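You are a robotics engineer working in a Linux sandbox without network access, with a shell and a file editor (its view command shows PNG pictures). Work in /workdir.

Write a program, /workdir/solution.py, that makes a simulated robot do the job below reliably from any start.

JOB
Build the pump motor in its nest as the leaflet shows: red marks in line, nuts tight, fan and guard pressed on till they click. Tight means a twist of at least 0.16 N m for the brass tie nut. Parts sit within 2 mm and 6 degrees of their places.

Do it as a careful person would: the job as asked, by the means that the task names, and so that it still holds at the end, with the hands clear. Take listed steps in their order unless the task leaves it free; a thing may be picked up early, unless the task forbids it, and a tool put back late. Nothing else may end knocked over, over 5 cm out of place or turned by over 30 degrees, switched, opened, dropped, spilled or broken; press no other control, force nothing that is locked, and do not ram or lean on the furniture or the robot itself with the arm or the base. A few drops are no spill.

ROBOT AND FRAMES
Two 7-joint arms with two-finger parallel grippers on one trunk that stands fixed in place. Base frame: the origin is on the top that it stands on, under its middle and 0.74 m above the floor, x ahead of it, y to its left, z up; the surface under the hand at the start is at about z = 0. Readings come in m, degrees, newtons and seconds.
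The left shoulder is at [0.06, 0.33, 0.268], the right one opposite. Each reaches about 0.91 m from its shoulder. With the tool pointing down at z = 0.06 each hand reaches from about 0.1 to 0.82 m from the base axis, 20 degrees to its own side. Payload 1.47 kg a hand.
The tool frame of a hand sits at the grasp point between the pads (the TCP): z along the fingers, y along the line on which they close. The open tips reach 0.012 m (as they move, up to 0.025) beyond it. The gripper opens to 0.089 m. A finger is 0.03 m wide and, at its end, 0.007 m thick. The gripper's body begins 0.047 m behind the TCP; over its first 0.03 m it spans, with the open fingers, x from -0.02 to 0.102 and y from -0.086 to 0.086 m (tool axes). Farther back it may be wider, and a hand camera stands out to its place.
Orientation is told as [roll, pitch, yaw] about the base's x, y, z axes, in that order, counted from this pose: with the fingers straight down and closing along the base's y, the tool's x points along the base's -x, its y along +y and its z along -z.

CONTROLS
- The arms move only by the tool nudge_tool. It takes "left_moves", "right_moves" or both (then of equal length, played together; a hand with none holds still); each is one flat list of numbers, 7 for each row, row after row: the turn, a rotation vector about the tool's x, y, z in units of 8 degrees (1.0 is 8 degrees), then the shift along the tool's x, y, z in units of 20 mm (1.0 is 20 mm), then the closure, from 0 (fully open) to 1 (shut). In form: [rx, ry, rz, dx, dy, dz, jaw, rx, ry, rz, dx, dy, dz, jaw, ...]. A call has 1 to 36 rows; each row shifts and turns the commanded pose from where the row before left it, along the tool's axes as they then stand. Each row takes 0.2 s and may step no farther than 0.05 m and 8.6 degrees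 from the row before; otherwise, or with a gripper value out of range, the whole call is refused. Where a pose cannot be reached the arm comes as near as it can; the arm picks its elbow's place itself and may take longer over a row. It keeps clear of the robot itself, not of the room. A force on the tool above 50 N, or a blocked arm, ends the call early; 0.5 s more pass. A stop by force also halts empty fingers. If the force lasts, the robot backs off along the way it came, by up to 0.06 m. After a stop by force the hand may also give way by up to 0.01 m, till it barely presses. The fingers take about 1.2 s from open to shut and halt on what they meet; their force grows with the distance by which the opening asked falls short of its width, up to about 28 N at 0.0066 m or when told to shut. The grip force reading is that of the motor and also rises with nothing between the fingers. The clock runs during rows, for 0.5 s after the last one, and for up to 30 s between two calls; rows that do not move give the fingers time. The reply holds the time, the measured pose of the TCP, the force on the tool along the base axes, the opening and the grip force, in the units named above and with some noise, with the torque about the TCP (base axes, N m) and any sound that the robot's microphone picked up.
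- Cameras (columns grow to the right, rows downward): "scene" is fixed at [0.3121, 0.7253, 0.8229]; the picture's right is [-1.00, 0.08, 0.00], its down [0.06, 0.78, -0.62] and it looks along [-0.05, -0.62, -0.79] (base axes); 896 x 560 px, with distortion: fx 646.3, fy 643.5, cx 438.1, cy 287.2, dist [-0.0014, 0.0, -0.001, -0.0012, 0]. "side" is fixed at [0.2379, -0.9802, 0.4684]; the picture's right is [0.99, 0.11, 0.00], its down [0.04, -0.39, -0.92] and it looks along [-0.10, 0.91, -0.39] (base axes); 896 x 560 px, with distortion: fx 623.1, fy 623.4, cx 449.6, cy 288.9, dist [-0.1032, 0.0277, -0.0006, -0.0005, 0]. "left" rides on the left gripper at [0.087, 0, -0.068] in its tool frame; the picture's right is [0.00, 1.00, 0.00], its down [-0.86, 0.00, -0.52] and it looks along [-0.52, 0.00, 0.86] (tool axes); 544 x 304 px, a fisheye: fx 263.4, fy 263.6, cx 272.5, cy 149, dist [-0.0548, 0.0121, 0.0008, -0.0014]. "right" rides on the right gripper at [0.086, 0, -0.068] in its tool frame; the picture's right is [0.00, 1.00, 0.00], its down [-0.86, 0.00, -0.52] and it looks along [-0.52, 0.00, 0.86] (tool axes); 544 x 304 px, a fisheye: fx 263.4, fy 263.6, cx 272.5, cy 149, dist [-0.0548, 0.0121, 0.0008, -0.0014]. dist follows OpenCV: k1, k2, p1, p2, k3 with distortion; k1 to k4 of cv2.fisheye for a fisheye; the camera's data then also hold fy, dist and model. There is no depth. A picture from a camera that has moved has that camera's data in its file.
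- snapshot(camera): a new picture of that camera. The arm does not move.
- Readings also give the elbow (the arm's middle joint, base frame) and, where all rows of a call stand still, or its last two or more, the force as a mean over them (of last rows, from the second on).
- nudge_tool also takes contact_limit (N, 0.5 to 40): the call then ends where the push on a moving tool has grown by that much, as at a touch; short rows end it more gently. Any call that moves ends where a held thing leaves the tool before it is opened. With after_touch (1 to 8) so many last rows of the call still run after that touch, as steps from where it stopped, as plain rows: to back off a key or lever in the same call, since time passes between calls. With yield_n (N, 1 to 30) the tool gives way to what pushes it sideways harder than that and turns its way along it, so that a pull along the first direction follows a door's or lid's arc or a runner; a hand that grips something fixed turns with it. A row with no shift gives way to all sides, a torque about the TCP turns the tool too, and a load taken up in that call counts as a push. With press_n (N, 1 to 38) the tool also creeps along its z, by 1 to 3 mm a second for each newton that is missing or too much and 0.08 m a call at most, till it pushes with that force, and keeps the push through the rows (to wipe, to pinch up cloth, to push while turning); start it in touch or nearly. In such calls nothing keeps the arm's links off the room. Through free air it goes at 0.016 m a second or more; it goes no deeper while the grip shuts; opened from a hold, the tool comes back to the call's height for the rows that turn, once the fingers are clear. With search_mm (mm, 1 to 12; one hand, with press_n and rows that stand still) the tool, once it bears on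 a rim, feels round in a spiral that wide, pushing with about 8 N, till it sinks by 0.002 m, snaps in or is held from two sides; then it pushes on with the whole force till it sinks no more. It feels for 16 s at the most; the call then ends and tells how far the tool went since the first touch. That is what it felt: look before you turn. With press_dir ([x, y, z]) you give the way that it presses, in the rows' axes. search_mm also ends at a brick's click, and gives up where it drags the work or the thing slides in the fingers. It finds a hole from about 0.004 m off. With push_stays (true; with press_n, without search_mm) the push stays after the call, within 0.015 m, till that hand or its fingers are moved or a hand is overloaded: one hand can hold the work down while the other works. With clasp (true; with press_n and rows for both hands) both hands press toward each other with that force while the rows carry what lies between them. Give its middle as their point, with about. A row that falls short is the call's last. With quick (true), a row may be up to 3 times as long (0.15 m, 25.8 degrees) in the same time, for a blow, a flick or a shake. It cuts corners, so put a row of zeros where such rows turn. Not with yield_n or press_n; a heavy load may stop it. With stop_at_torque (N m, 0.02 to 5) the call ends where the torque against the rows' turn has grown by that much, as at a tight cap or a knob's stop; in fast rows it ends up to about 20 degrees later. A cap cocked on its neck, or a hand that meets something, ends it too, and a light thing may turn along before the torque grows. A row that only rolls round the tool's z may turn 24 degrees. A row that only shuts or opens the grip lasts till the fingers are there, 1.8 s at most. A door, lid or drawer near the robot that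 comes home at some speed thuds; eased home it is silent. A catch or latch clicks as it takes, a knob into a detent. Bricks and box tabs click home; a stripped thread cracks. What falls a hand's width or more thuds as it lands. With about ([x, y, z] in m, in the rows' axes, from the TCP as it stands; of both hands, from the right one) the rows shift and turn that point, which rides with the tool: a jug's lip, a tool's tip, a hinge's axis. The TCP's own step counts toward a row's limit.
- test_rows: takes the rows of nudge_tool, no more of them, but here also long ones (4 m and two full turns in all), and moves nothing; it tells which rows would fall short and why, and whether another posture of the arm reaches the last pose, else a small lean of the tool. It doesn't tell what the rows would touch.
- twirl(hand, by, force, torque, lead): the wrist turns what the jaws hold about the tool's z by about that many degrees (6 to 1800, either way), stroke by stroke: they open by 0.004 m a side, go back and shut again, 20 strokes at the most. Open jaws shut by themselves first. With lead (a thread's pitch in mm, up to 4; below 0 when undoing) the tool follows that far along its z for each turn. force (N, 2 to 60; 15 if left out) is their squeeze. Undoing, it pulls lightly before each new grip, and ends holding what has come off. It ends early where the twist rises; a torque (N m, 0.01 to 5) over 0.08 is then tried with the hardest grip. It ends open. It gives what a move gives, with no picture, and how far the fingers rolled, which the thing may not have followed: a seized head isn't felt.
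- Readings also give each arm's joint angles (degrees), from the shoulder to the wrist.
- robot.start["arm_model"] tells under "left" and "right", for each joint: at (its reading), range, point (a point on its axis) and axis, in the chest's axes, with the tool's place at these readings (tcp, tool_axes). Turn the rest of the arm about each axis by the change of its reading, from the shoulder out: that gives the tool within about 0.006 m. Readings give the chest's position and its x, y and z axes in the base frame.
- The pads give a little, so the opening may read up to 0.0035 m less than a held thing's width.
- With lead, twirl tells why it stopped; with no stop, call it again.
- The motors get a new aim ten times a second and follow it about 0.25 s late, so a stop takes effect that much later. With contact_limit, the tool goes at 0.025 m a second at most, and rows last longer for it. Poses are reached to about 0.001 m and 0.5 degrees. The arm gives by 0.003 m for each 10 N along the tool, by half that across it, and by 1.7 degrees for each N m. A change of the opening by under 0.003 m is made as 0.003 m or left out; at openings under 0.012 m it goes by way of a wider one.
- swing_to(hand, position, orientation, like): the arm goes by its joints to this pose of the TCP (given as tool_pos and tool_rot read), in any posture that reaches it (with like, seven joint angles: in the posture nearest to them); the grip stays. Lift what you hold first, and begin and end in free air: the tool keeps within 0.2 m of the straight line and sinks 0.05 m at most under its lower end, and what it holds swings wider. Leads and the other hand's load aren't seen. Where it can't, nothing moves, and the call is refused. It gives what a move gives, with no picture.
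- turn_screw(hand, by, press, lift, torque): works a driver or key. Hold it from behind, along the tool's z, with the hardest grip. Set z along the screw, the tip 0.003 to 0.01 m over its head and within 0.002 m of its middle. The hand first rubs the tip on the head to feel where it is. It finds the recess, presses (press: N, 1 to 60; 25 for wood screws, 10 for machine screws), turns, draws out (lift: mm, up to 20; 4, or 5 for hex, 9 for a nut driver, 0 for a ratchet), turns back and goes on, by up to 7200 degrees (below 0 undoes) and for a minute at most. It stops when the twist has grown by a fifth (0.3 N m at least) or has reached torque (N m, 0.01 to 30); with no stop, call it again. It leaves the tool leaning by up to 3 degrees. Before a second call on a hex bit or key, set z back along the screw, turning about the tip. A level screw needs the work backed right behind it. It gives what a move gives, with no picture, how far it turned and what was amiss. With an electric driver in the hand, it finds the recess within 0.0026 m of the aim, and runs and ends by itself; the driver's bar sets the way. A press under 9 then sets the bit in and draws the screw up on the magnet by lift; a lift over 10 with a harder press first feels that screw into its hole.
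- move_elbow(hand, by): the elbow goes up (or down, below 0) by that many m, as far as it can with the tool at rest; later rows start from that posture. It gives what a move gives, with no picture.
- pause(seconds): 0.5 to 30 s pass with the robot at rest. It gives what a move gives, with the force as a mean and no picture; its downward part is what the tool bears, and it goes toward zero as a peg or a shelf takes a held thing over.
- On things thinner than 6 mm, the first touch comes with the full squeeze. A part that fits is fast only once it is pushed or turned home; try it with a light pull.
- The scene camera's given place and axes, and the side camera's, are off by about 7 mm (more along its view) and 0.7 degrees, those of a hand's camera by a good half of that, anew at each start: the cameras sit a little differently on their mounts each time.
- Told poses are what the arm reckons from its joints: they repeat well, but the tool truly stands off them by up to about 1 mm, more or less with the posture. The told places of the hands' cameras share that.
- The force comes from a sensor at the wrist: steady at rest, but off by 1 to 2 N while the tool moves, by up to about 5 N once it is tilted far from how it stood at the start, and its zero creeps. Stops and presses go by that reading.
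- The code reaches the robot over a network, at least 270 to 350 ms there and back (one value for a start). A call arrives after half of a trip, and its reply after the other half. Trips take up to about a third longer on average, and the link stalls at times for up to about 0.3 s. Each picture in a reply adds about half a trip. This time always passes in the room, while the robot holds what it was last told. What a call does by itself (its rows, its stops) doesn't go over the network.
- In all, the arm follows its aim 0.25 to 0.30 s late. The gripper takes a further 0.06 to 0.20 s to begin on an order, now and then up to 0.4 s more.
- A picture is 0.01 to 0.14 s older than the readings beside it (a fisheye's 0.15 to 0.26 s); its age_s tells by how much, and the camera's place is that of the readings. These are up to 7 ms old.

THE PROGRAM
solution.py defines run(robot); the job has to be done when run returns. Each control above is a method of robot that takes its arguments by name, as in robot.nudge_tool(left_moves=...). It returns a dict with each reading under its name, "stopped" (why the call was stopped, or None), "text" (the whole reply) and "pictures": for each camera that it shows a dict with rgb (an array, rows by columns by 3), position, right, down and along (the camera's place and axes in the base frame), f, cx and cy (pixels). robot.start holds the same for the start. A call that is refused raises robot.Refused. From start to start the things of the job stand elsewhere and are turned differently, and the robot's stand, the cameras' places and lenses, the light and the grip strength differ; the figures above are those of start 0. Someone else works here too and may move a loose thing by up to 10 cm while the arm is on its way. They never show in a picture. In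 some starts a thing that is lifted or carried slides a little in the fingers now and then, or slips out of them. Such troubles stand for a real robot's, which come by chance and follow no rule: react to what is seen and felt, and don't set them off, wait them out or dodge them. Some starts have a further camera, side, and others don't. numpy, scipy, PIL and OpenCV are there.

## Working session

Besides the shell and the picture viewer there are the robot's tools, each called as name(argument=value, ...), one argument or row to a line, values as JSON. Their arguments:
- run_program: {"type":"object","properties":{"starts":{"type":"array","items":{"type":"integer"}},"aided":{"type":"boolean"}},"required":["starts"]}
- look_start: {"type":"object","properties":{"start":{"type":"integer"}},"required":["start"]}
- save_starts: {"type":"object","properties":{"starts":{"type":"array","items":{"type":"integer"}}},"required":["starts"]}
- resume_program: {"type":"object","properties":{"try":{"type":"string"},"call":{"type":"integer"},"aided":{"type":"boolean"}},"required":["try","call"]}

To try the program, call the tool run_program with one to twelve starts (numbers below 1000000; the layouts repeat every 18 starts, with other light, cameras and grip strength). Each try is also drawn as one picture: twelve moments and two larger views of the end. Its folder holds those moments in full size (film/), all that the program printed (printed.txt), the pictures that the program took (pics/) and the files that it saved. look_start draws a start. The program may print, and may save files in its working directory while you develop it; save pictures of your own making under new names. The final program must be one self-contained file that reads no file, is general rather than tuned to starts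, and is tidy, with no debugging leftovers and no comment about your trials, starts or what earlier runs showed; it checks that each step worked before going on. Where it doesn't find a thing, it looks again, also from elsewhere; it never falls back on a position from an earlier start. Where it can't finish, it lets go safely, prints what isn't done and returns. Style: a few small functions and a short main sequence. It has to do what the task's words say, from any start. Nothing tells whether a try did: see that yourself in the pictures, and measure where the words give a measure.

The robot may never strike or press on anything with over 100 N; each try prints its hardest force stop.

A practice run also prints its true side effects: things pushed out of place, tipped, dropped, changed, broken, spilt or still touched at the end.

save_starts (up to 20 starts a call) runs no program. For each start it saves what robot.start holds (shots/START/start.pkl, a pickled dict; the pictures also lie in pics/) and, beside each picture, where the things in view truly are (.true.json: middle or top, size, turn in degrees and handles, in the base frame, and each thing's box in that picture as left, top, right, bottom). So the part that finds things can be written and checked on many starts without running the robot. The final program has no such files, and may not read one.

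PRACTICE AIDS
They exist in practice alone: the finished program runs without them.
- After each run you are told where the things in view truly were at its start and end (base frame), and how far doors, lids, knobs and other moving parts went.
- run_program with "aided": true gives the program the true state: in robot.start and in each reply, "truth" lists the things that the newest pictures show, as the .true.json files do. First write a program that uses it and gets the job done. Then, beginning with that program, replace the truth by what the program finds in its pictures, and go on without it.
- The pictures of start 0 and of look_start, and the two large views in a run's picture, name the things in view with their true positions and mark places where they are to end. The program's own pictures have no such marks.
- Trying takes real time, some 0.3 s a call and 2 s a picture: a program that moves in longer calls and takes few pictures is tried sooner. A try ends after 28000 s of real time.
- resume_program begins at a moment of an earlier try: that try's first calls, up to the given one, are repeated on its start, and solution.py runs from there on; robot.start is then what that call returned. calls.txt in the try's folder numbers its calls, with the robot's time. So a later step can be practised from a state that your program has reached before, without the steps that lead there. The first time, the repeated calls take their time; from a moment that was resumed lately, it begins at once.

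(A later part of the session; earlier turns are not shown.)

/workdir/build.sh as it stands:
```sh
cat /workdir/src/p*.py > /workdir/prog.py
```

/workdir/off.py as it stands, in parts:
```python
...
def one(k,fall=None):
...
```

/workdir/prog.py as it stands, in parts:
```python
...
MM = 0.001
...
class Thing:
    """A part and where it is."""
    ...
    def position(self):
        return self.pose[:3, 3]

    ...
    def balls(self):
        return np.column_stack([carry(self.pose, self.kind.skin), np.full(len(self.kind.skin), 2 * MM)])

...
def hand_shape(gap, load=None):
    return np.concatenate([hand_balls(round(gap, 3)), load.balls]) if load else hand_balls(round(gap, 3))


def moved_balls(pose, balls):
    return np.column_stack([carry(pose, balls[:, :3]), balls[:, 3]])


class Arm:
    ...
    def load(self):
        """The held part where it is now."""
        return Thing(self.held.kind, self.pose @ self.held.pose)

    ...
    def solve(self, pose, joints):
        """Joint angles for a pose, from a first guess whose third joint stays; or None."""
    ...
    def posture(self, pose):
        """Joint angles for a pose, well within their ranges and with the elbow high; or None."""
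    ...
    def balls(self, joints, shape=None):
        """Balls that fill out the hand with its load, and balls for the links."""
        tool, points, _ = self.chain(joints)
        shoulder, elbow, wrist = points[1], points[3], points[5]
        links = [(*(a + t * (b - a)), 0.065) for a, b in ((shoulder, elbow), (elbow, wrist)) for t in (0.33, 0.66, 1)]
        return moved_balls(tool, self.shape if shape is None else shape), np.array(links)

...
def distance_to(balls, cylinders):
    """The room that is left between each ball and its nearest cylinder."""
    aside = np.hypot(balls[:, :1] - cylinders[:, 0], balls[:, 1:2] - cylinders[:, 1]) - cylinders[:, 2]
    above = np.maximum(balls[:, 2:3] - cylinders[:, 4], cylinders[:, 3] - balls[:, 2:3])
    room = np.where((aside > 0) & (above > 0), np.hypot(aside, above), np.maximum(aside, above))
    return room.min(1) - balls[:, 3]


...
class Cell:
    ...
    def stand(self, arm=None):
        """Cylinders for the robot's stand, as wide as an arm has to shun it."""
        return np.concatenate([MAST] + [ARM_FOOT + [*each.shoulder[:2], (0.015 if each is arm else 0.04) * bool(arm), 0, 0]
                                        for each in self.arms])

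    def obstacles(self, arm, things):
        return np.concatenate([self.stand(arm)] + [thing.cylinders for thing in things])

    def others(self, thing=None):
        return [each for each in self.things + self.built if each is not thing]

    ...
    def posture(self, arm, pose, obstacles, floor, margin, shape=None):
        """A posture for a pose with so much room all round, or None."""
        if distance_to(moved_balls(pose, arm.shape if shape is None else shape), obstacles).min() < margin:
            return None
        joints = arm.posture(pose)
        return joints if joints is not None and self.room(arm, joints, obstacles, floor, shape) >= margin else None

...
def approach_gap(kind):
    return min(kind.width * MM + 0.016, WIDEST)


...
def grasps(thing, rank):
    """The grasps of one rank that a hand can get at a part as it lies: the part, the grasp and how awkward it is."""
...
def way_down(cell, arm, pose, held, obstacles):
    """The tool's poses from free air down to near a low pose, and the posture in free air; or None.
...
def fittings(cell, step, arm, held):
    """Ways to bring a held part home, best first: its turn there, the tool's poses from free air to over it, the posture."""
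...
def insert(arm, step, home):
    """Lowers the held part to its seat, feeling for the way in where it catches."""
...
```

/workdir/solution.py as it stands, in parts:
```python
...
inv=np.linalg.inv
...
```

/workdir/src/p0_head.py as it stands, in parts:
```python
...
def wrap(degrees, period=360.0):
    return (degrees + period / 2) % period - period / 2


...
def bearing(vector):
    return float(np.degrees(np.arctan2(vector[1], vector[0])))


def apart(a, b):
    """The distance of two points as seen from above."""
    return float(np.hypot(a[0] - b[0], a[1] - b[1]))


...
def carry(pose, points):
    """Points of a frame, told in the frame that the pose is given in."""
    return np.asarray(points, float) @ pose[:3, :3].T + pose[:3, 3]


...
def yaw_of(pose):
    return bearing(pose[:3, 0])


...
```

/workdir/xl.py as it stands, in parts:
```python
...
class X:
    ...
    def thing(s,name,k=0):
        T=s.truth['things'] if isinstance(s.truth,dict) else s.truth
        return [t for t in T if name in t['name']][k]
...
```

```bash
cd /workdir; cat dev.py ds.py lay.py lg.sh; cat solution.py | head -60
```

```text
import os, json, time, pickle, numpy as np
from PIL import Image
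np.set_printoptions(precision=4,suppress=True,linewidth=200)
def number(): return int(os.getcwd().split('start')[-1].split('_')[0])
class Spy:
    """logs calls and saves each snapshot with camera data, readings and truth"""
    def __init__(s,robot,n=0):
        s.robot=robot; s.start=robot.start; s.Refused=robot.Refused; s.last=robot.start; s.n=n; s.tag=''
        s.note(robot.start); os.makedirs('my',exist_ok=True); s.log=open('log.txt','w')
        pickle.dump(robot.start,open('my/start.pkl','wb'))
    def note(s,r):
        s.seen=r.get('truth') or getattr(s,'seen',[])
    def say(s,*a,**k): print(*a,file=s.log,flush=True)
    def __getattr__(s,name):
        if name.startswith('__'): raise AttributeError(name)
        def call(**kw):
            try: r=getattr(s.robot,name)(**kw)
            except s.Refused as e:
                s.say(f'- {name} REFUSED',str(e)[:200],{k:np.round(v,3).tolist() for k,v in kw.items() if k in('position','like')}); raise
            s.n+=1; s.note(r)
            if name=='snapshot':
                pic=r['pictures'][kw['camera']]
                d=dict(picture=pic,camera=kw['camera'],read={k:v for k,v in s.last.items() if k not in('pictures','text','arm_model','truth')},truth=r.get('truth'),tag=s.tag)
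                pickle.dump(d,open(f'my/{s.n:04d}_{s.tag}.pkl','wb')); s.say(f'{s.n} snap {kw["camera"]} {s.tag}')
            elif name=='test_rows': s.say(f'{s.n} test',r['text'][:200])
            else:
                s.last=r; h=kw.get('hand') or ('left' if 'left_moves' in kw else 'right')
                opt=' '.join(f'{k[:7]}={np.round(v,4).tolist() if not isinstance(v,(str,bool)) else v}' for k,v in kw.items() if k not in('hand','left_moves','right_moves','position','orientation','like'))
                known=('clock','left_','right_','chest','left joints','right joints','truth')
                extra=[l for l in r['text'].split('\n') if not l.startswith(known)]
                f=lambda v:' '.join(map(str,v))
                s.say(f"{s.n} {r['clock']} {name[:5]} {h[0]} {opt} p[{f(np.round(np.array(r[h+'_tool_pos'])*1000,1))}] r[{f(r[h+'_tool_rot'])}] F[{f(r.get(h+'_mean force',r[h+'_wrist_force']))}] g{r[h+'_finger_gap']*1000:.1f}",
                      'q[%s]'%f(np.round(r[h+'_joint angles']).astype(int)) if name=='swing_to' else '',' | '.join(extra)[:420])
            return r
        return call
def save(cell,name):
    spy=cell.robot; cell.robot=None; rd=cell.reading; cell.reading=None
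    pickle.dump((spy.n,cell),open(f'my/ck_{name}.pkl','wb')); cell.robot=spy; cell.reading=rd; spy.say(f'== {name} at call {spy.n}')
def resume(robot):
    """resume.json: {start number: checkpoint file}"""
    if robot.start['clock']==0: return None
    n,cell=pickle.load(open(json.load(open('/workdir/resume.json'))[str(number())],'rb'))
    cell.robot=Spy(robot,n); cell.reading=robot.start
    return cell
from prog import *
import pickle,glob
from types import SimpleNamespace
from devlib import sheet
from lay import things
np.set_printoptions(precision=4,suppress=True,linewidth=200)
def lv(f,fix=None):
    d=pickle.load(open(f,'rb')); h=d['camera']; r=d['read']
    if h in('left','right'):
        tool=frame(r[h+'_tool_pos'],Rotation.from_euler('xyz',r[h+'_tool_rot'],degrees=True).as_matrix()@TOLD_ZERO)
        v=View(d['picture'],SimpleNamespace(mount=fix[h+'_mount'] if fix and h+'_mount' in fix else inv(tool)@told_place(d['picture'])@(np.eye(4) if fix is None else fix[h]),pose=tool,gap=r[h+'_finger_gap'],name=h))
    else: v=View(d['picture'])
    v.hand=h; v.tag=d['tag']; v.truth=d['truth']; v.file=f
    return v
def views(run,pat,fix=None): return [lv(f,fix) for f in sorted(glob.glob(f'/workdir/runs/{run}/my/*_{pat}.pkl'))]
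def gam(im,g=0.7): return (255*(np.clip(im,0,255)/255)**g).astype(np.uint8)
def patch(v,P,half,n=240):
    a=np.array(P)-v.eye; a/=np.linalg.norm(a); r=v.pose[:3,0]-a*(a@v.pose[:3,0]); r/=np.linalg.norm(r); d=np.cross(a,r)
    s=np.linspace(-half,half,n); pts=np.array(P)+s[None,:,None]*r+s[:,None,None]*d
    return gam(sample(v.rgb,v.pixels(pts),cv2.INTER_CUBIC))
NAMES={'end shield':SHIELD,'black-sealed bearing':BEARING,'small stator':STATOR,'small rotor':ROTOR,'brass spacer':SPACER,'flanged crankcase':CRANKCASE,'weighted eccentric':ECCENTRIC,'red-sealed bearing':RED_BEARING,'piston rod':ROD,'blue collar':COLLAR,'brass tie nut':NUT,'white fan':FAN,'four-legged guard':GUARD}
def true_pose(t):
    k=NAMES[t['name']]; P=upright([*t['centre'][:2],t['foot_top_z'][0]],t['yaw'])
    if k is ROD: return upright([*t['centre'][:2],0],t['yaw'])@frame([0.0195,0,0.0033],turn([0,1,0],9.6))
    P=P@upright([{CRANKCASE:.009,ECCENTRIC:-.004}.get(k,0),0,0])
    return P if k.period else upright(P[:3,3])
RUNS=['010_start%d'%k for k in (18,20,22,25,29,31,32,33,34)]
def cal(run): return pickle.load(open(f'/workdir/runs/{run}/cal.pkl','rb'))
def parts(k,N): return [t for t in things(k%18) if t['name'] in NAMES and apart(t['centre'],N[:3,3])<0.75]
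from devlib import *
import json
def things(k):
    T={}
    for f in glob.glob(f'shots/{k}/pics/*.true.json'):
        for t in json.load(open(f))['things']: T[(t['name'],tuple(t['centre']))]=t
    return list(T.values())
if __name__=='__main__':
  ims=[]
  for k in range(18):
    c=load(f'shots/{k}/pics/000_scene.png')
    res=0.004;W,H=400,280
    im=plane(c,[0.3,0,0],[0,-1,0],[-1,0,0],W,H,res,cv2.INTER_AREA).copy()
    def px(p): return (int(-p[1]/res+W/2),int(-(p[0]-0.3)/res+H/2))
    for t in things(k):
        box=cv2.boxPoints(((t['centre'][0],t['centre'][1]),(t['size'][0],t['size'][1]),t['yaw']))
        cv2.polylines(im,[np.array([px(b) for b in box])],True,(255,255,0),1)
    for s in(-1,1):
        cv2.circle(im,px([0.06,0.33*s]),int(0.21/res),(255,0,0),1); cv2.circle(im,px([0.06,0.33*s]),int(0.72/res),(255,0,255),1)
    cv2.circle(im,px([0,0]),int(0.045/res),(0,255,255),1)
    cv2.putText(im,str(k),(5,20),0,0.7,(255,255,255),2)
    ims.append(im)
  sheet(ims,5,'v/a.png')
# usage: lg.sh run fromstep tostep
sed -n "/^== $2 at/,/^== $3 at/p" runs/$1/log.txt | grep -v ' snap ' | grep -v ' swing [lr]  p.*\] $' | sed 's/stopped in row \([0-9]*\) ([a-z]* hand): the force on the tool changed by as much as was asked; the commanded pose now lies on the row.s line, as far along as the tool got/TOUCH \1/; s/^TRUE .*; \([^;]*;[^;]*\)$/TRUE \1/' | cut -c1-${4:-420}
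import sys; sys.path.insert(0,'/workdir')
from prog import *
from dev import *
from lay import things
NAMES={'end shield':SHIELD,'black-sealed bearing':BEARING,'small stator':STATOR,'small rotor':ROTOR,'brass spacer':SPACER,'flanged crankcase':CRANKCASE,'weighted eccentric':ECCENTRIC,'red-sealed bearing':RED_BEARING,'piston rod':ROD,'blue collar':COLLAR,'brass tie nut':NUT,'white fan':FAN,'four-legged guard':GUARD}
def true_pose(t):
    k=NAMES[t['name']]; P=upright([*t['centre'][:2],t['foot_top_z'][0]],t['yaw'])
    if k is ROD: return upright([*t['centre'][:2],0],t['yaw'])@frame([0.0195,0,0.0033],turn([0,1,0],9.6))
    P=P@upright([{CRANKCASE:.009,ECCENTRIC:-.004}.get(k,0),0,0])
    return P if k.period else upright(P[:3,3])
def show(P): return f'{(P[:3,3]*1e3).round(2)} {np.degrees(cv2.Rodrigues(P[:3,:3])[0][:,0]).round(2)}'
inv=np.linalg.inv
def setup(robot):
    n=number(); cwd=os.getcwd(); os.chdir('/workdir'); T=things(n%18); os.chdir(cwd)
    spy=Spy(robot); cell=Cell(spy)
    L=[t for t in T if 'motor leaflet' in t['name']][0]
    cell.leaflet=upright([*L['centre'][:2],0],L['yaw']+90)
    N=spot_nest([View(p) for p in robot.start['pictures'].values()])[1]
    cell.nest=N=upright(N[:3,3],yaw_of(N)+round((L['yaw']+90-yaw_of(N))/90)*90)
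    cell.things=[Thing(NAMES[t['name']],true_pose(t)) for t in T if t['name'] in NAMES and apart(t['centre'],N[:3,3])<0.75]
    for arm in cell.arms:
        b=bearing(N[:3,3]-arm.shoulder); V=[]
        for i,(rel,h,pitch,aside) in enumerate([(-135,0.18,20,0),(-45,0.18,20,0),(0,0.26,12,0),(0,0.2,25,0.09),(45,0.18,20,0),(135,0.18,20,0)]):
            spy.tag=f'cal{arm.name}{i}'
            v=cell.look_at(N[:3,3],h,pitch,[arm],[b+rel+d for d in(0,-15,15)],[(aside,b+rel,z) for z in (0,0.03,0.06,0.1)])
            if v is None: spy.say('NOLOOK',spy.tag)
            else: V.append(v)
        m0=arm.mount; arm.mount,cell.nest,w=calibrate(V,N); N=cell.nest; spy.say('cal',show(inv(m0)@arm.mount),show(N),w)
    cell.motor=N@upright([0,0,0],-90)
    return cell
def truth_line(cell):
    out=[]
    for t in cell.robot.seen:
        if t['name'] in NAMES and apart(t['centre'],cell.motor[:3,3])<0.06:
            c=carry(inv(cell.motor),t['centre'])*1e3
            out.append(f"{t['name'].split()[-1][:4]} {c[0]:.1f},{c[1]:.1f} z{t['foot_top_z'][0]*1e3:.0f} y{wrap(t['yaw']-yaw_of(cell.motor)):.0f} t{t['tilt']}")
    cell.robot.say('TRUE','; '.join(out))
def take(cell,index):
    step=STEPS[index]; kind=step.kind; spy=cell.robot; say=spy.say; tag=f's{index}'
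    thing=[t for t in cell.things if t.kind is kind][-1]
    arm,grasp,above,joints,direct=plan_taking(cell,step,thing)
    h=yaw_of(above); spy.tag=tag+'top'
    top=cell.look_at(thing.position,LOOK_HEIGHT+max(0,kind.height-0.04),arms=[arm],headings=[h,h+30,h-30,h+90,h-90])
    ts=[t for t in spy.seen if NAMES.get(t['name']) is kind]; P0=thing.pose
    if ts: 
        P0=min(map(true_pose,ts),key=lambda P:apart(P[:3,3],thing.position))
        if apart(P0[:3,3],thing.position)>0.003: say('MOVED')
    sp=(3,3,0.4,0.05,0.05,3 if kind.period else 0.01)
    P,w=fit_pose([top],kind.outline,P0,sp); say('top',show(inv(P0)@P),round(w,2))
    cell.things.remove(thing); thing=Thing(kind,P); cell.things.append(thing)
    arm.parked=False
    arm,grasp,above,joints,direct=plan_taking(cell,step,thing,top)
    assert cell.goto(arm,above,joints)
    arm.open_to(approach_gap(kind)); spy.tag=tag+'pre'; pre=arm.look(True)
    P,w=fit_pose([pre],kind.outline,thing.pose,sp); say('pre alone',show(inv(thing.pose@grasp)@P@grasp),round(w,2))
    P,w=fit_pose([top,pre],kind.outline,thing.pose,(3,3,1,0.05,0.05,sp[5])); say('both',show(inv(thing.pose@grasp)@P@grasp),round(w,2))
    arm.move(backed(P@grasp,0.012),0.015)
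    arm.move(P@grasp,0.003,contact_limit=5)
    arm.grip()
    held=inv(arm.pose)@P; say('held',show(grasp@held),'gap',arm.gap)
```

```bash
cd /workdir; sh build.sh; time OMP_NUM_THREADS=1 python off.py 2>&1 | cut -c1-330
```

```text
0 6s {'swing': 112, 'nudge': 131} || [] shi:r bea:l*1/-15 bea:l sta:l rot:l spa:l*1/75b135 spa:r cra:r nut:l TROUBLE no hand can get at the brass tie nut
1 9s {'swing': 143, 'nudge': 283} |X| [] shi:l bea:l sta:r*1/0 sta:l rot:l*1/-15b36 rot:l spa:r*1/-15b36 spa:r cra:l nut:r nut:r bea:r ecc:r*1/-15 ecc:r bea:r*1/-15 bea:r rod:r col:r fan:l gua:l
2 6s {'swing': 68} || [] TROUBLE no hand can get at the end shield
3 15s {'swing': 109, 'nudge': 157} X|| [] shi:l*1/0 shi:r bea:l*1/0 bea:r sta:l*1/0 sta:r rot:l spa:l cra:r nut:r*1/15 nut:r TROUBLE no hand can get at the brass tie nut
4 6s {'swing': 114, 'nudge': 77} || [] ecc:l*1/-4 shi:l bea:l sta:r rot:l TROUBLE no hand can get at the brass spacer
5 13s {'swing': 165, 'nudge': 296} || [] shi:l*1/-15 shi:r bea:l*1/0 bea:r sta:l*1/0 sta:r rot:l spa:l cra:l*1/30 cra:l nut:r nut:l*1/-15b13 nut:r bea:l ecc:l bea:r*1/15b36 bea:r rod:r col:l fan:l gua:l
6 5s {'swing': 81, 'nudge': 78} || [] shi:r bea:r sta:r rot:r spa:r TROUBLE no hand can get at the crankcase
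7 9s {'swing': 149, 'nudge': 265} || [] ecc:r*1/36 shi:l bea:r*1/15 bea:l sta:r*1/0 sta:l rot:r*1/-15b13 rot:r spa:r*1/-15 spa:r cra:r nut:l*1/-15b36 nut:l nut:r bea:r ecc:r bea:r rod:r*1/-25 rod:r TROUBLE no hand can get at the blue collar
8 5s {'swing': 94, 'nudge': 131} || [] shi:r*1/-15b23 shi:l bea:l sta:l rot:l spa:r cra:r*1/-15 cra:r nut:r TROUBLE no hand can get at the brass tie nut
9 6s {'swing': 119, 'nudge': 186} |X| [] shi:r bea:r*1/45b35 bea:r sta:l rot:l spa:r cra:r nut:r nut:r bea:l*1/-30 bea:l ecc:l bea:l TROUBLE no hand can get at the piston rod
10 9s {'swing': 131, 'nudge': 227} || [] shi:l bea:l sta:l rot:l spa:r*1/-30b25 spa:r cra:r nut:r nut:r bea:l*1/-15b13 bea:l ecc:r*1/-15 ecc:r bea:l rod:r col:r TROUBLE no hand can get at the fan
11 4s {'swing': 76} X|XX| [] TROUBLE no hand can get at the end shield
12 7s {'swing': 141, 'nudge': 257} |X| [] shi:l bea:l sta:r*1/-15b23 sta:l rot:l spa:l cra:r*1/-30 cra:r nut:l nut:r*1/-15 nut:r bea:r ecc:r bea:r rod:r col:r fan:r gua:r
13 7s {'swing': 101, 'nudge': 131} || [] shi:l*1/0 shi:r bea:r sta:l*1/0 sta:r rot:r spa:l*1/75b135 spa:l cra:l TROUBLE no hand can get at the brass tie nut
14 4s {'swing': 79} X|X| [] TROUBLE no hand can get at the end shield
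15 10s {'swing': 141, 'nudge': 157} XX|X| [] shi:l bea:r*1/0 bea:l sta:r*1/0 sta:l rot:l spa:r*1/0 spa:l cra:r*1/-15 cra:l nut:r TROUBLE no hand can get at the brass tie nut
16 27s {'swing': 188, 'nudge': 323} || [] ecc:l*1/0 shi:l bea:l*1/-15 bea:l sta:r*1/-15b13 sta:l rot:r*1/-15 rot:r spa:l*1/-15b23 spa:l cra:r nut:r nut:r bea:r ecc:r bea:r rod:r col:r*1/-15 col:r fan:l*1/-30b25 fan:l gua:l*1/-15 gua:l
17 7s {'swing': 145, 'nudge': 296} || [] shi:r*1/-15b23 shi:r bea:r sta:r rot:r spa:r cra:l*1/-15b13 cra:l nut:l*1/-15 nut:l nut:l bea:r*1/-15 bea:r ecc:r*1/-15 ecc:r bea:r rod:r*1/-5 rod:r col:r fan:l gua:l
real	1m25.565s
user	2m35.659s
sys	0m0.634s
```

```bash
cd /workdir; python -c "
import pickle,numpy as np
np.set_printoptions(precision=3,suppress=True)
s=pickle.load(open('shots/0/start.pkl','rb'))
m=s['arm_model']['left']
for k in m: print(k,np.array(m[k]))
"; python lay.py
```

```text
at [  52.61  -29.86  -17.65  122.27   -8.81   86.43 -142.25]
range [[-175.  175.]
 [-116.  118.]
 [-175.  175.]
 [  -3.  181.]
 [-175.  175.]
 [ -95.  178.]
 [-175.  175.]]
point [[ 0.06   0.33   0.   ]
 [ 0.06   0.33   0.   ]
 [-0.029  0.446  0.254]
 [ 0.01   0.421  0.279]
 [ 0.292  0.218  0.334]
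 [ 0.292  0.218  0.334]
 [ 0.352  0.172  0.237]]
axis [[ 0.     0.    -1.   ]
 [ 0.794  0.607  0.   ]
 [ 0.302 -0.396 -0.867]
 [ 0.598  0.787 -0.151]
 [-0.789  0.611  0.062]
 [ 0.612  0.791  0.002]
 [-0.002 -0.001  1.   ]]
slides [False False False False False False False]
tcp [0.352 0.172 0.088]
tool_axes [[-1.    -0.    -0.002]
 [-0.     1.     0.001]
 [ 0.002  0.001 -1.   ]]
```

```bash
cd /workdir; cat > /tmp/why.py <<'EOF'
import sys; sys.path.insert(0,'/workdir')
from off import *
import off
def why_posture(arm,pose):
    if norm(carry(pose,[0,0,-0.247])-arm.shoulder)>0.71: return 'far'
    toward,sense=bearing(pose[:3,3]-arm.shoulder),np.sign(arm.axes[0,2]); roll=sense*wrap(toward-yaw_of(pose)); out='noik'
    for sw in (0,25,-25):
        j=arm.solve(pose,np.array([sense*toward-sw,0,sw,120,0,60,roll]))
        if j is not None:
            spare=np.minimum(j-arm.limits[:,0],arm.limits[:,1]-j); bad=[i+1 for i in range(7) if spare[i]<=[5,5,5,3,85,5,10][i]]+['j2lo']*int(j[1]<=-68)+['j4lo']*int(j[3]<=42)
            if not bad: return None
            if out=='noik': out='lim'+str(bad)
    return out
def why(cell,thing,step):
    C=collections.Counter(); print('  thing',thing.position.round(3),round(yaw_of(thing.pose)),[round(apart(thing.position,a.shoulder),3) for a in cell.arms],'near',[(t.kind.name,round(apart(t.position,thing.position),3)) for t in cell.things if t is not thing and apart(t.position,thing.position)<0.09],'nest',cell.nest[:2,3].round(3),round(yaw_of(cell.nest)))
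    hand=hand_shape(approach_gap(thing.kind))
    for rank in range(2):
      for posed,grasp,awk in grasps(thing,rank):
        pose=posed.pose@grasp; balls=moved_balls(pose,hand)
        for arm in cell.arms:
            obs=cell.obstacles(arm,cell.others(thing))
            if distance_to(balls[hand[:,3]>0.01],thing.cylinders).min()<=0: r='self'
            elif why_posture(arm,pose): r=why_posture(arm,pose)
            elif distance_to(balls,cell.stand(arm)).min()<0.0015: r='stand'
            elif distance_to(balls,obs).min()<0.0015: r='things'
            elif cell.posture(arm,pose,obs,-2*MM,1.5*MM,hand) is None: r='room' if cell.posture(arm,pose,obs,-1,1.5*MM,hand) is None else 'floor'
            else:
                held=Thing(thing.kind,inv(grasp)); d=way_down(cell,arm,pose,held,obs)
                if d is None: r='way'
                elif rank==0 and next(fittings(cell,step,arm,held),None) is None: r='nofit'
                else: r='OK'
            C[(rank,arm.name[0],r)]+=1
    for k in sorted(C): print('    ',k,C[k])
ro=prog.reach_over
def reach_over(cell,thing,step):
    try: return ro(cell,thing,step)
    except Trouble: why(cell,thing,step); raise
prog.reach_over=reach_over
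for k in map(int,sys.argv[1:]): print(one(k)[-60:],k)
EOF
(OMP_NUM_THREADS=1 python /tmp/why.py 0 2 3 4 6 7 8 > /tmp/a.txt &  OMP_NUM_THREADS=1 python /tmp/why.py 9 10 11 13 14 15 > /tmp/b.txt; wait); cat /tmp/a.txt /tmp/b.txt | awk '/^     /{printf "%s;", substr($0,5); next}{print "\n"$0}' | grep -v '^$' | tr -d "'" | cut -c1-600
```

```text
  thing [ 0.031 -0.24   0.   ] 0 [0.571, 0.095] near [] nest [0.275 0.045] 0
 (0, l, stand) 24; (0, r, noik) 24; (1, l, far) 25; (1, l, "lim[j4lo]") 1; (1, l, lim[5, 7]) 4; (1, l, lim[5]) 8; (1, l, lim[7]) 2; (1, l, stand) 152; (1, r, lim[1, 4, 7]) 2; (1, r, lim[1, 7]) 3; (1, r, "lim[2, 4, j2lo]") 1; (1, r, "lim[2, 4, 5, 6, j2lo]") 1; (1, r, "lim[4, j2lo]") 15; (1, r, lim[4, 7]) 16; (1, r, lim[4]) 34; (1, r, lim[7]) 49; (1, r, noik) 65; (1, r, stand) 6;
a:r cra:r nut:l TROUBLE no hand can get at the brass tie nut 0
  thing [0.219 0.424 0.   ] -44 [0.185, 0.771] near [] nest [0.285 0.205] -45
 (0, l, lim[4]) 2; (0, r, far) 2; (1, l, "lim[4, j2lo]") 1; (1, l, lim[4]) 4; (1, l, room) 2; (1, l, self) 8; (1, l, way) 1; (1, r, far) 7; (1, r, lim[5]) 1; (1, r, self) 8;
swing: 68} || [] TROUBLE no hand can get at the end shield 2
  thing [0.146 0.359 0.   ] 0 [0.091, 0.694] near [] nest [0.28 0.2 ] -45
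 (0, l, noik) 24; (0, r, stand) 24; (1, l, "lim[2, 4, j2lo]") 4; (1, l, "lim[4, j2lo]") 15; (1, l, lim[4, 7]) 22; (1, l, lim[4]) 29; (1, l, lim[7]) 49; (1, l, noik) 67; (1, l, stand) 6; (1, r, far) 83; (1, r, lim[5]) 10; (1, r, stand) 99;
ut:r*1/15 nut:r TROUBLE no hand can get at the brass tie nut 3
  thing [0.033 0.429 0.   ] 0 [0.103, 0.759] near [] nest [0.215 0.09 ] 0
 (0, l, noik) 24; (0, r, far) 24; (1, l, lim[1, 4, 7]) 2; (1, l, lim[1, 7]) 3; (1, l, "lim[2, 4, j2lo]") 3; (1, l, "lim[4, j2lo]") 10; (1, l, lim[4, 7]) 13; (1, l, lim[4]) 37; (1, l, lim[7]) 46; (1, l, noik) 64; (1, l, room) 1; (1, l, stand) 13; (1, r, far) 137; (1, r, lim[5]) 4; (1, r, lim[7]) 1; (1, r, stand) 50;
ea:l sta:r rot:l TROUBLE no hand can get at the brass spacer 4
  thing [ 0.032 -0.146  0.   ] 73 [0.477, 0.186] near [] nest [ 0.255 -0.115] 0
 (0, l, room) 2; (0, r, lim[4]) 2; (1, l, room) 7; (1, l, stand) 9; (1, r, lim[4]) 7; (1, r, lim[7]) 4; (1, r, room) 4; (1, r, stand) 1;
r sta:r rot:r spa:r TROUBLE no hand can get at the crankcase 6
  thing [ 0.152 -0.297  0.   ] 0 [0.634, 0.098] near [] nest [ 0.26  -0.155] 0
 (0, l, stand) 24; (0, r, noik) 24; (1, l, far) 49; (1, l, lim[5, 7]) 2; (1, l, lim[5]) 6; (1, l, lim[7]) 1; (1, l, stand) 134; (1, r, "lim[2, 4, j2lo]") 6; (1, r, "lim[4, j2lo]") 13; (1, r, lim[4, 7]) 16; (1, r, lim[4]) 32; (1, r, lim[7]) 49; (1, r, noik) 66; (1, r, stand) 10;
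rod:r*1/-25 rod:r TROUBLE no hand can get at the blue collar 7
  thing [ 0.154 -0.272  0.   ] 0 [0.609, 0.111] near [] nest [ 0.27 -0.16] 0
 (0, l, stand) 24; (0, r, noik) 24; (1, l, far) 41; (1, l, "lim[j4lo]") 1; (1, l, lim[5, 7]) 2; (1, l, lim[5]) 7; (1, l, stand) 141; (1, r, "lim[2, 4, j2lo]") 2; (1, r, "lim[4, j2lo]") 9; (1, r, lim[4, 5]) 1; (1, r, lim[4, 7]) 12; (1, r, lim[4]) 40; (1, r, lim[7]) 48; (1, r, noik) 64; (1, r, room) 3; (1, r, stand) 11; (1, r, things) 2;
-15 cra:r nut:r TROUBLE no hand can get at the brass tie nut 8
  thing [ 0.006 -0.138  0.003] 131 [0.471, 0.199] near [] nest [0.255 0.035] 0
 (0, l, room) 2; (0, r, room) 2; (1, l, lim[5, 7]) 1; (1, l, lim[5]) 1; (1, l, room) 4; (1, l, stand) 8; (1, r, "lim[4, j2lo]") 1; (1, r, lim[4]) 6; (1, r, lim[7]) 3; (1, r, room) 2; (1, r, stand) 2;
 bea:l ecc:l bea:l TROUBLE no hand can get at the piston rod 9
  thing [0.146 0.265 0.   ] 0 [0.108, 0.601] near [] nest [ 0.29  -0.195] 45
 (0, l, noik) 24; (0, r, stand) 24; (1, l, "lim[2, 4, j2lo]") 4; (1, l, "lim[4, j2lo]") 12; (1, l, lim[4, 7]) 13; (1, l, lim[4]) 39; (1, l, lim[7]) 51; (1, l, noik) 62; (1, l, room) 4; (1, l, stand) 7; (1, r, far) 36; (1, r, "lim[j4lo]") 1; (1, r, lim[5, 7]) 2; (1, r, lim[5]) 8; (1, r, room) 1; (1, r, stand) 144;
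5 ecc:r bea:l rod:r col:r TROUBLE no hand can get at the fan 10
  thing [0.    0.485 0.   ] -152 [0.166, 0.817] near [] nest [0.21  0.195] 0
 (0, l, lim[4, 7]) 1; (0, l, lim[4]) 1; (0, r, far) 2; (1, l, "lim[4, j2lo]") 1; (1, l, lim[4, 7]) 1; (1, l, lim[4]) 1; (1, l, lim[7]) 2; (1, l, noik) 2; (1, l, room) 1; (1, l, self) 8; (1, r, far) 7; (1, r, lim[5]) 1; (1, r, self) 8;
ing: 76} X|XX| [] TROUBLE no hand can get at the end shield 11
  thing [0.162 0.262 0.   ] 0 [0.122, 0.601] near [] nest [0.285 0.195] -45
 (0, l, noik) 24; (0, r, stand) 24; (1, l, "lim[2, 4, j2lo]") 3; (1, l, "lim[4, j2lo]") 11; (1, l, lim[4, 7]) 11; (1, l, lim[4]) 41; (1, l, lim[7]) 47; (1, l, noik) 58; (1, l, room) 10; (1, l, stand) 4; (1, l, things) 6; (1, l, way) 1; (1, r, far) 37; (1, r, lim[5, 7]) 2; (1, r, lim[5]) 8; (1, r, lim[7]) 1; (1, r, stand) 136; (1, r, things) 8;
135 spa:l cra:l TROUBLE no hand can get at the brass tie nut 13
  thing [0.002 0.45  0.   ] -175 [0.133, 0.782] near [] nest [0.205 0.185] 0
 (0, l, "lim[4, j2lo]") 2; (0, r, far) 2; (1, l, "lim[2, 4, j2lo]") 1; (1, l, "lim[4, j2lo]") 2; (1, l, lim[4, 7]) 1; (1, l, lim[4]) 1; (1, l, lim[7]) 1; (1, l, noik) 2; (1, l, self) 8; (1, r, far) 7; (1, r, self) 8; (1, r, stand) 1;
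wing: 79} X|X| [] TROUBLE no hand can get at the end shield 14
  thing [-0.001 -0.414  0.   ] 0 [0.747, 0.104] near [] nest [ 0.21  -0.215] 0
 (0, l, far) 24; (0, r, noik) 24; (1, l, far) 132; (1, l, lim[5]) 5; (1, l, stand) 55; (1, r, lim[1, 4, 7]) 1; (1, r, lim[1, 4]) 2; (1, r, lim[1, 7]) 5; (1, r, "lim[2, 4, j2lo]") 6; (1, r, "lim[4, j2lo]") 15; (1, r, lim[4, 7]) 12; (1, r, lim[4]) 31; (1, r, lim[7]) 45; (1, r, noik) 63; (1, r, room) 2; (1, r, stand) 10;
-15 cra:l nut:r TROUBLE no hand can get at the brass tie nut 15
```

```bash
cd /workdir; grep -n -A14 "def obstacles" src_old2/p*.py | cut -d- -f3- | head -40; grep -n "ARM_FOOT\|^MAST" -A2 src_old2/p*.py | cut -c1-220| head -30; ls runs; grep -h "REFUSED\| test" runs/*/log.txt | cut -c1-330 | head -30
```

```text
src_old2/p5_cell.py:5:MAST = np.array([(0, 0, 0.049, 0, 0.085)]
src_old2/p5_cell.py-6-                + [(x, 0, 0.031, 0.083, 0.112) for x in np.linspace(-0.085, 0.05, 6)]
src_old2/p5_cell.py-7-                + [(0.01 - 0.18 * z, 0, 0.025, z - 0.03, z + 0.03) for z in np.arange(0.14, 0.8, 0.06)])
src_old2/p5_cell.py:8:ARM_FOOT = np.array([(0, 0, 0.065, 0, 0.015), (0, 0, 0.05, 0, 0.2), (0, 0, 0.07, 0.2, 0.33), (-0.06, 0, 0.025, 0, 0.07)])
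src_old2/p5_cell.py-9-LEAFLET = np.array([0.193, 0.42, 0.265])
src_old2/p5_cell.py-10-WALL_BEHIND_NEST = 0.46
--
src_old2/p5_cell.py:45:        solids = [MAST] + [ARM_FOOT + [*each.shoulder[:2], 0.015 if each is arm else 0.04, 0, 0] for each in self.arms]
src_old2/p5_cell.py-46-        return np.concatenate(solids + [thing.cylinders for thing in self.things + self.built if thing is not without])
src_old2/p5_cell.py-47-
002_start2
003_start0
004_start0
004_start9
005_start0
006_start12
006_start14
006_start15
006_start7
006_start8
006_start9
007_start17
007_start6
007_start7
007_start8
008_start6
009_start0
009_start1
010_start18
010_start20
010_start22
010_start25
010_start29
010_start31
010_start32
010_start33
010_start34
011_start17
011_start9
012_start1
012_start17
012_start6
39 swing_to REFUSED it found no way there; nothing moved {'position': [0.08, -0.215, 0.289], 'like': [46.796, -55.342, 25.0, 144.27, 6.075, 112.814, 148.347]}
40 swing_to REFUSED it found no way there; nothing moved {'position': [0.102, -0.221, 0.289], 'like': [25.45, -55.108, 25.0, 143.71, 10.007, 115.006, 157.715]}
56 swing_to REFUSED it found no way there; nothing moved {'position': [0.196, 0.313, 0.284], 'like': [71.262, 18.69, 0.0, 93.794, 35.531, 48.393, -68.33]}
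57 swing_to REFUSED it found no way there; nothing moved {'position': [0.16, 0.253, 0.281], 'like': [72.676, 4.59, 0.0, 114.672, 48.922, 40.666, -79.974]}
60 swing_to REFUSED it found no way there; nothing moved {'position': [0.143, 0.289, 0.284], 'like': [-7.389, -53.183, 25.0, 145.571, 4.934, 117.156, 153.488]}
63 swing_to REFUSED it found no way there; nothing moved {'position': [0.199, 0.329, 0.282], 'like': [65.391, 36.275, 0.0, 66.485, 41.619, 76.877, -94.367]}
64 swing_to REFUSED it found no way there; nothing moved {'position': [0.167, 0.26, 0.281], 'like': [65.559, 18.968, 0.0, 92.554, 44.83, 70.56, -100.897]}
66 swing_to REFUSED it found no way there; nothing moved {'position': [0.131, 0.403, 0.284], 'like': [-90.199, -51.102, 25.0, 144.313, 9.05, 118.018, 162.068]}
67 swing_to REFUSED it found no way there; nothing moved {'position': [0.097, 0.419, 0.285], 'like': [-99.21, -53.275, 25.0, 145.457, 4.294, 116.233, 151.681]}
68 swing_to REFUSED it found no way there; nothing moved {'position': [0.162, 0.34, 0.284], 'like': [-37.465, -50.548, 25.0, 144.576, 4.533, 115.889, 154.246]}
106 swing_to REFUSED it found no way there; nothing moved {'position': [0.235, -0.36, 0.086], 'like': [76.839, 43.994, 0.0, 83.643, -10.331, 33.596, 24.537]}
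109 swing_to REFUSED it found no way there; nothing moved {'position': [0.207, -0.408, 0.086], 'like': [75.297, 57.761, 0.0, 57.638, 17.899, 51.488, -54.268]}
110 swing_to REFUSED it found no way there; nothing moved {'position': [0.207, -0.408, 0.126], 'like': [75.123, 55.127, 0.0, 55.817, 16.949, 55.786, -52.791]}
28 swing_to REFUSED it found no way there; nothing moved {'position': [0.255, 0.247, 0.086], 'like': [76.894, 46.63, 0.0, 71.66, -15.62, 75.496, 136.112]}
29 swing_to REFUSED it found no way there; nothing moved {'position': [0.269, 0.254, 0.086], 'like': [74.875, 53.671, 0.0, 58.826, -11.853, 83.903, 146.292]}
62 swing_to REFUSED it found no way there; nothing moved {'position': [0.155, 0.194, 0.289], 'like': [78.277, -7.572, 0.0, 125.55, 9.597, 34.899, -18.277]}
63 swing_to REFUSED it found no way there; nothing moved {'position': [0.105, 0.158, 0.284], 'like': [84.257, -18.694, 0.0, 141.359, 8.695, 22.398, -12.735]}
19 swing_to REFUSED it found no way there; nothing moved {'position': [0.183, 0.131, 0.086], 'like': [81.283, 21.875, 0.0, 112.024, -16.813, 60.937, 142.464]}
20 swing_to REFUSED it found no way there; nothing moved {'position': [0.196, 0.138, 0.086], 'like': [78.742, 25.761, 0.0, 105.589, -12.493, 65.721, 151.661]}
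21 swing_to REFUSED it found no way there; nothing moved {'position': [0.211, 0.143, 0.086], 'like': [75.728, 28.773, 0.0, 100.513, -8.284, 69.397, 160.978]}
22 swing_to REFUSED it found no way there; nothing moved {'position': [0.183, 0.131, 0.116], 'like': [81.469, 19.05, 0.0, 110.706, -16.157, 64.951, 141.293]}
23 swing_to REFUSED it found no way there; nothing moved {'position': [0.196, 0.138, 0.116], 'like': [78.869, 23.141, 0.0, 104.177, -12.1, 69.681, 150.837]}
24 swing_to REFUSED it found no way there; nothing moved {'position': [0.211, 0.143, 0.116], 'like': [75.807, 26.304, 0.0, 99.02, -8.067, 73.327, 160.449]}
25 swing_to REFUSED it found no way there; nothing moved {'position': [0.196, 0.138, 0.146], 'like': [78.993, 20.892, 0.0, 102.259, -11.777, 73.779, 150.033]}
64 swing_to REFUSED it found no way there; nothing moved {'position': [0.05, 0.424, 0.289], 'like': [-133.788, -61.144, 25.0, 146.273, 6.497, 116.121, 145.972]}
12 swing_to REFUSED it found no way there; nothing moved {'position': [0.232, -0.209, 0.086], 'like': [76.899, 39.967, 0.0, 82.473, -12.112, 74.255, 148.813]}
13 swing_to REFUSED it found no way there; nothing moved {'position': [0.247, -0.213, 0.086], 'like': [74.221, 44.07, 0.0, 75.135, -8.103, 79.297, 158.932]}
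14 swing_to REFUSED it found no way there; nothing moved {'position': [0.232, -0.209, 0.116], 'like': [76.994, 37.9, 0.0, 80.821, -11.895, 77.911, 148.104]}
15 swing_to REFUSED it found no way there; nothing moved {'position': [0.247, -0.213, 0.116], 'like': [74.283, 42.202, 0.0, 73.271, -8.002, 83.0, 158.458]}
16 swing_to REFUSED it found no way there; nothing moved {'position': [0.232, -0.209, 0.146], 'like': [77.091, 36.226, 0.0, 78.555, -11.724, 81.786, 147.374]}
```

View /workdir/start0/pics/000_scene.png

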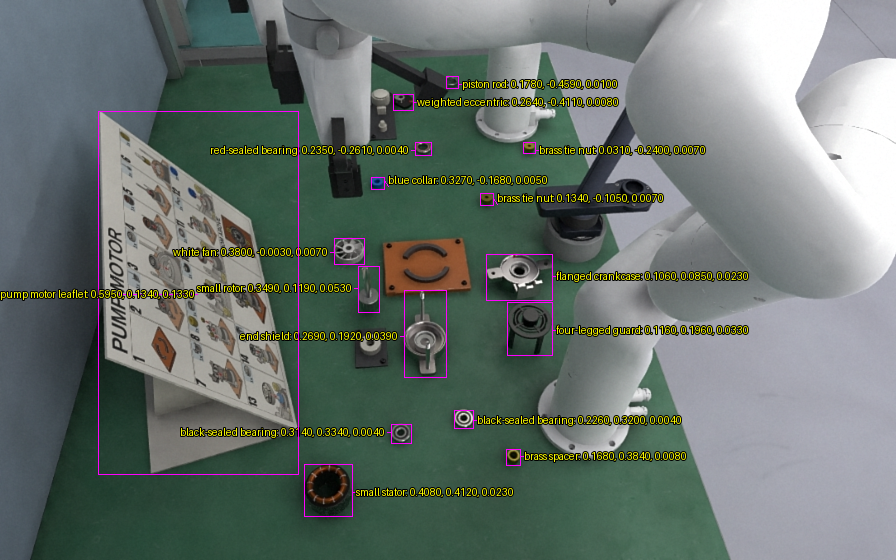

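View /workdir/start0/pics/000_side.png

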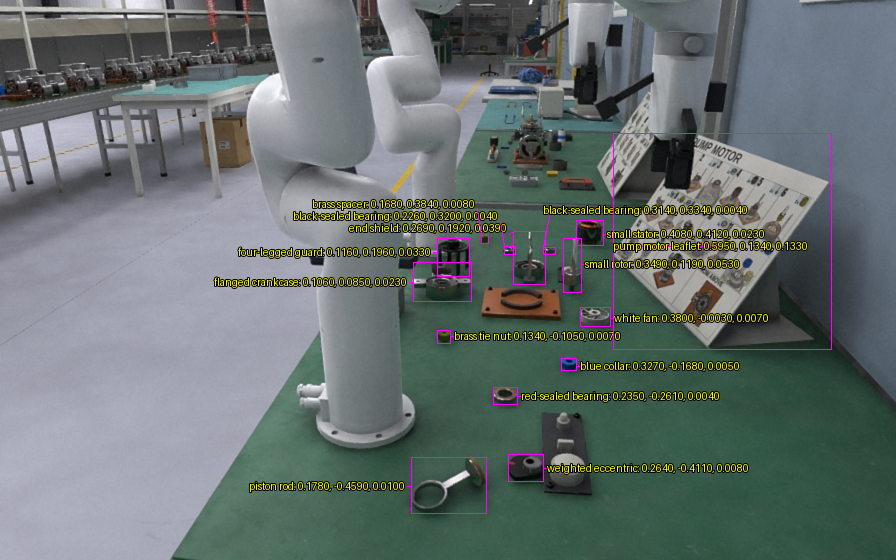

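```bash
cd /workdir; ls src_old2; cat src_old2/p6* | head -120; sed -n '/def posture/,/def balls/p' src_old2/p4*
```

```text
p0_head.py
p1_view.py
p2_fit.py
p3_parts.py
p3z_rec.py
p4_arm.py
p5_cell.py
p6_see.py
p7_skills.py

# ---------------------------------------------------------------- measuring parts

def fit_pose(views, outline, pose, spreads, reaches=(3, 2, 1.5, 1, 1)):
    """The pose near a given one that fits the views best, and the fit's worth. Spreads are in mm and degrees."""
    values, worth = fit_outline(views, outline, lambda values, view: (view.pose, pose @ small_motion(values)),
                                np.multiply(spreads, [MM] * 3 + [1] * 3), reaches)
    return pose @ small_motion(values), worth


def in_sight(view, outline, pose, cylinders):
    """The part of an outline that no cylinder hides."""
    points = carry(pose, outline[:, :3])
    rays = points + np.linspace(0.01, 0.8, 40)[:, None, None] * (view.eye - points)
    room = distance_to(np.c_[rays.reshape(-1, 3), np.zeros(rays.size // 3)], cylinders)
    return outline[room.reshape(len(rays), -1).min(0) > 0.5 * MM]


def moved_outline(pose, outline):
    return np.column_stack([carry(pose, outline[:, :3]), outline[:, 3:] @ pose[:2, :2].T])


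def sight_motor(cell, view, load):
    """The pose of the motor as far as it is built, seen past a held part, and the fit's worth."""
    if not cell.built:
        outline = moved_outline(upright([0, 0, 0], 90), in_sight(view, NEST, cell.nest, load.cylinders))
    else:
        outline = []
        for index, thing in enumerate(cell.built):
            hiding = np.concatenate([each.cylinders for each in cell.built[index + 1:] + [load]])
            outline.append(moved_outline(STEPS[index].seat, in_sight(view, thing.kind.outline, thing.pose, hiding)))
        outline = np.concatenate(outline)
    return fit_pose([view], outline, cell.motor, (1.5, 1.5, 0.3, 0.01, 0.01, 1.5))


def bench_share(view, points, hiding):
    """The share of bare bench among those points that a view shows."""
    points = in_sight(view, points, frame(), hiding)
    pixels = view.pixels(points)
    seen = sample(view.usable, pixels) > 0.99
    return float(np.mean(sample(view.green, pixels)[seen] > 0.45)) if seen.any() else 0.0
    def posture(self, pose):
        """Joint angles for a pose, well within their ranges and with the elbow high; or None."""
        if norm(carry(pose, [0, 0, -0.247]) - self.shoulder) > 0.71:
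            return None
        toward, sense = bearing(pose[:3, 3] - self.shoulder), np.sign(self.axes[0, 2])
        roll = sense * wrap(toward - yaw_of(pose))
        for swivel in (0, 25, -25):
            joints = self.solve(pose, np.array([sense * toward - swivel, 0, swivel, 120, 0, 60, roll]))
            if joints is not None:
                spare = np.minimum(joints - self.limits[:, 0], self.limits[:, 1] - joints)
                if np.all(spare > [5, 5, 5, 3, 85, 5, 10]) and joints[1] > -68 and joints[3] > 42:
                    return joints
        return None

    def balls(self, joints, load=None):
```

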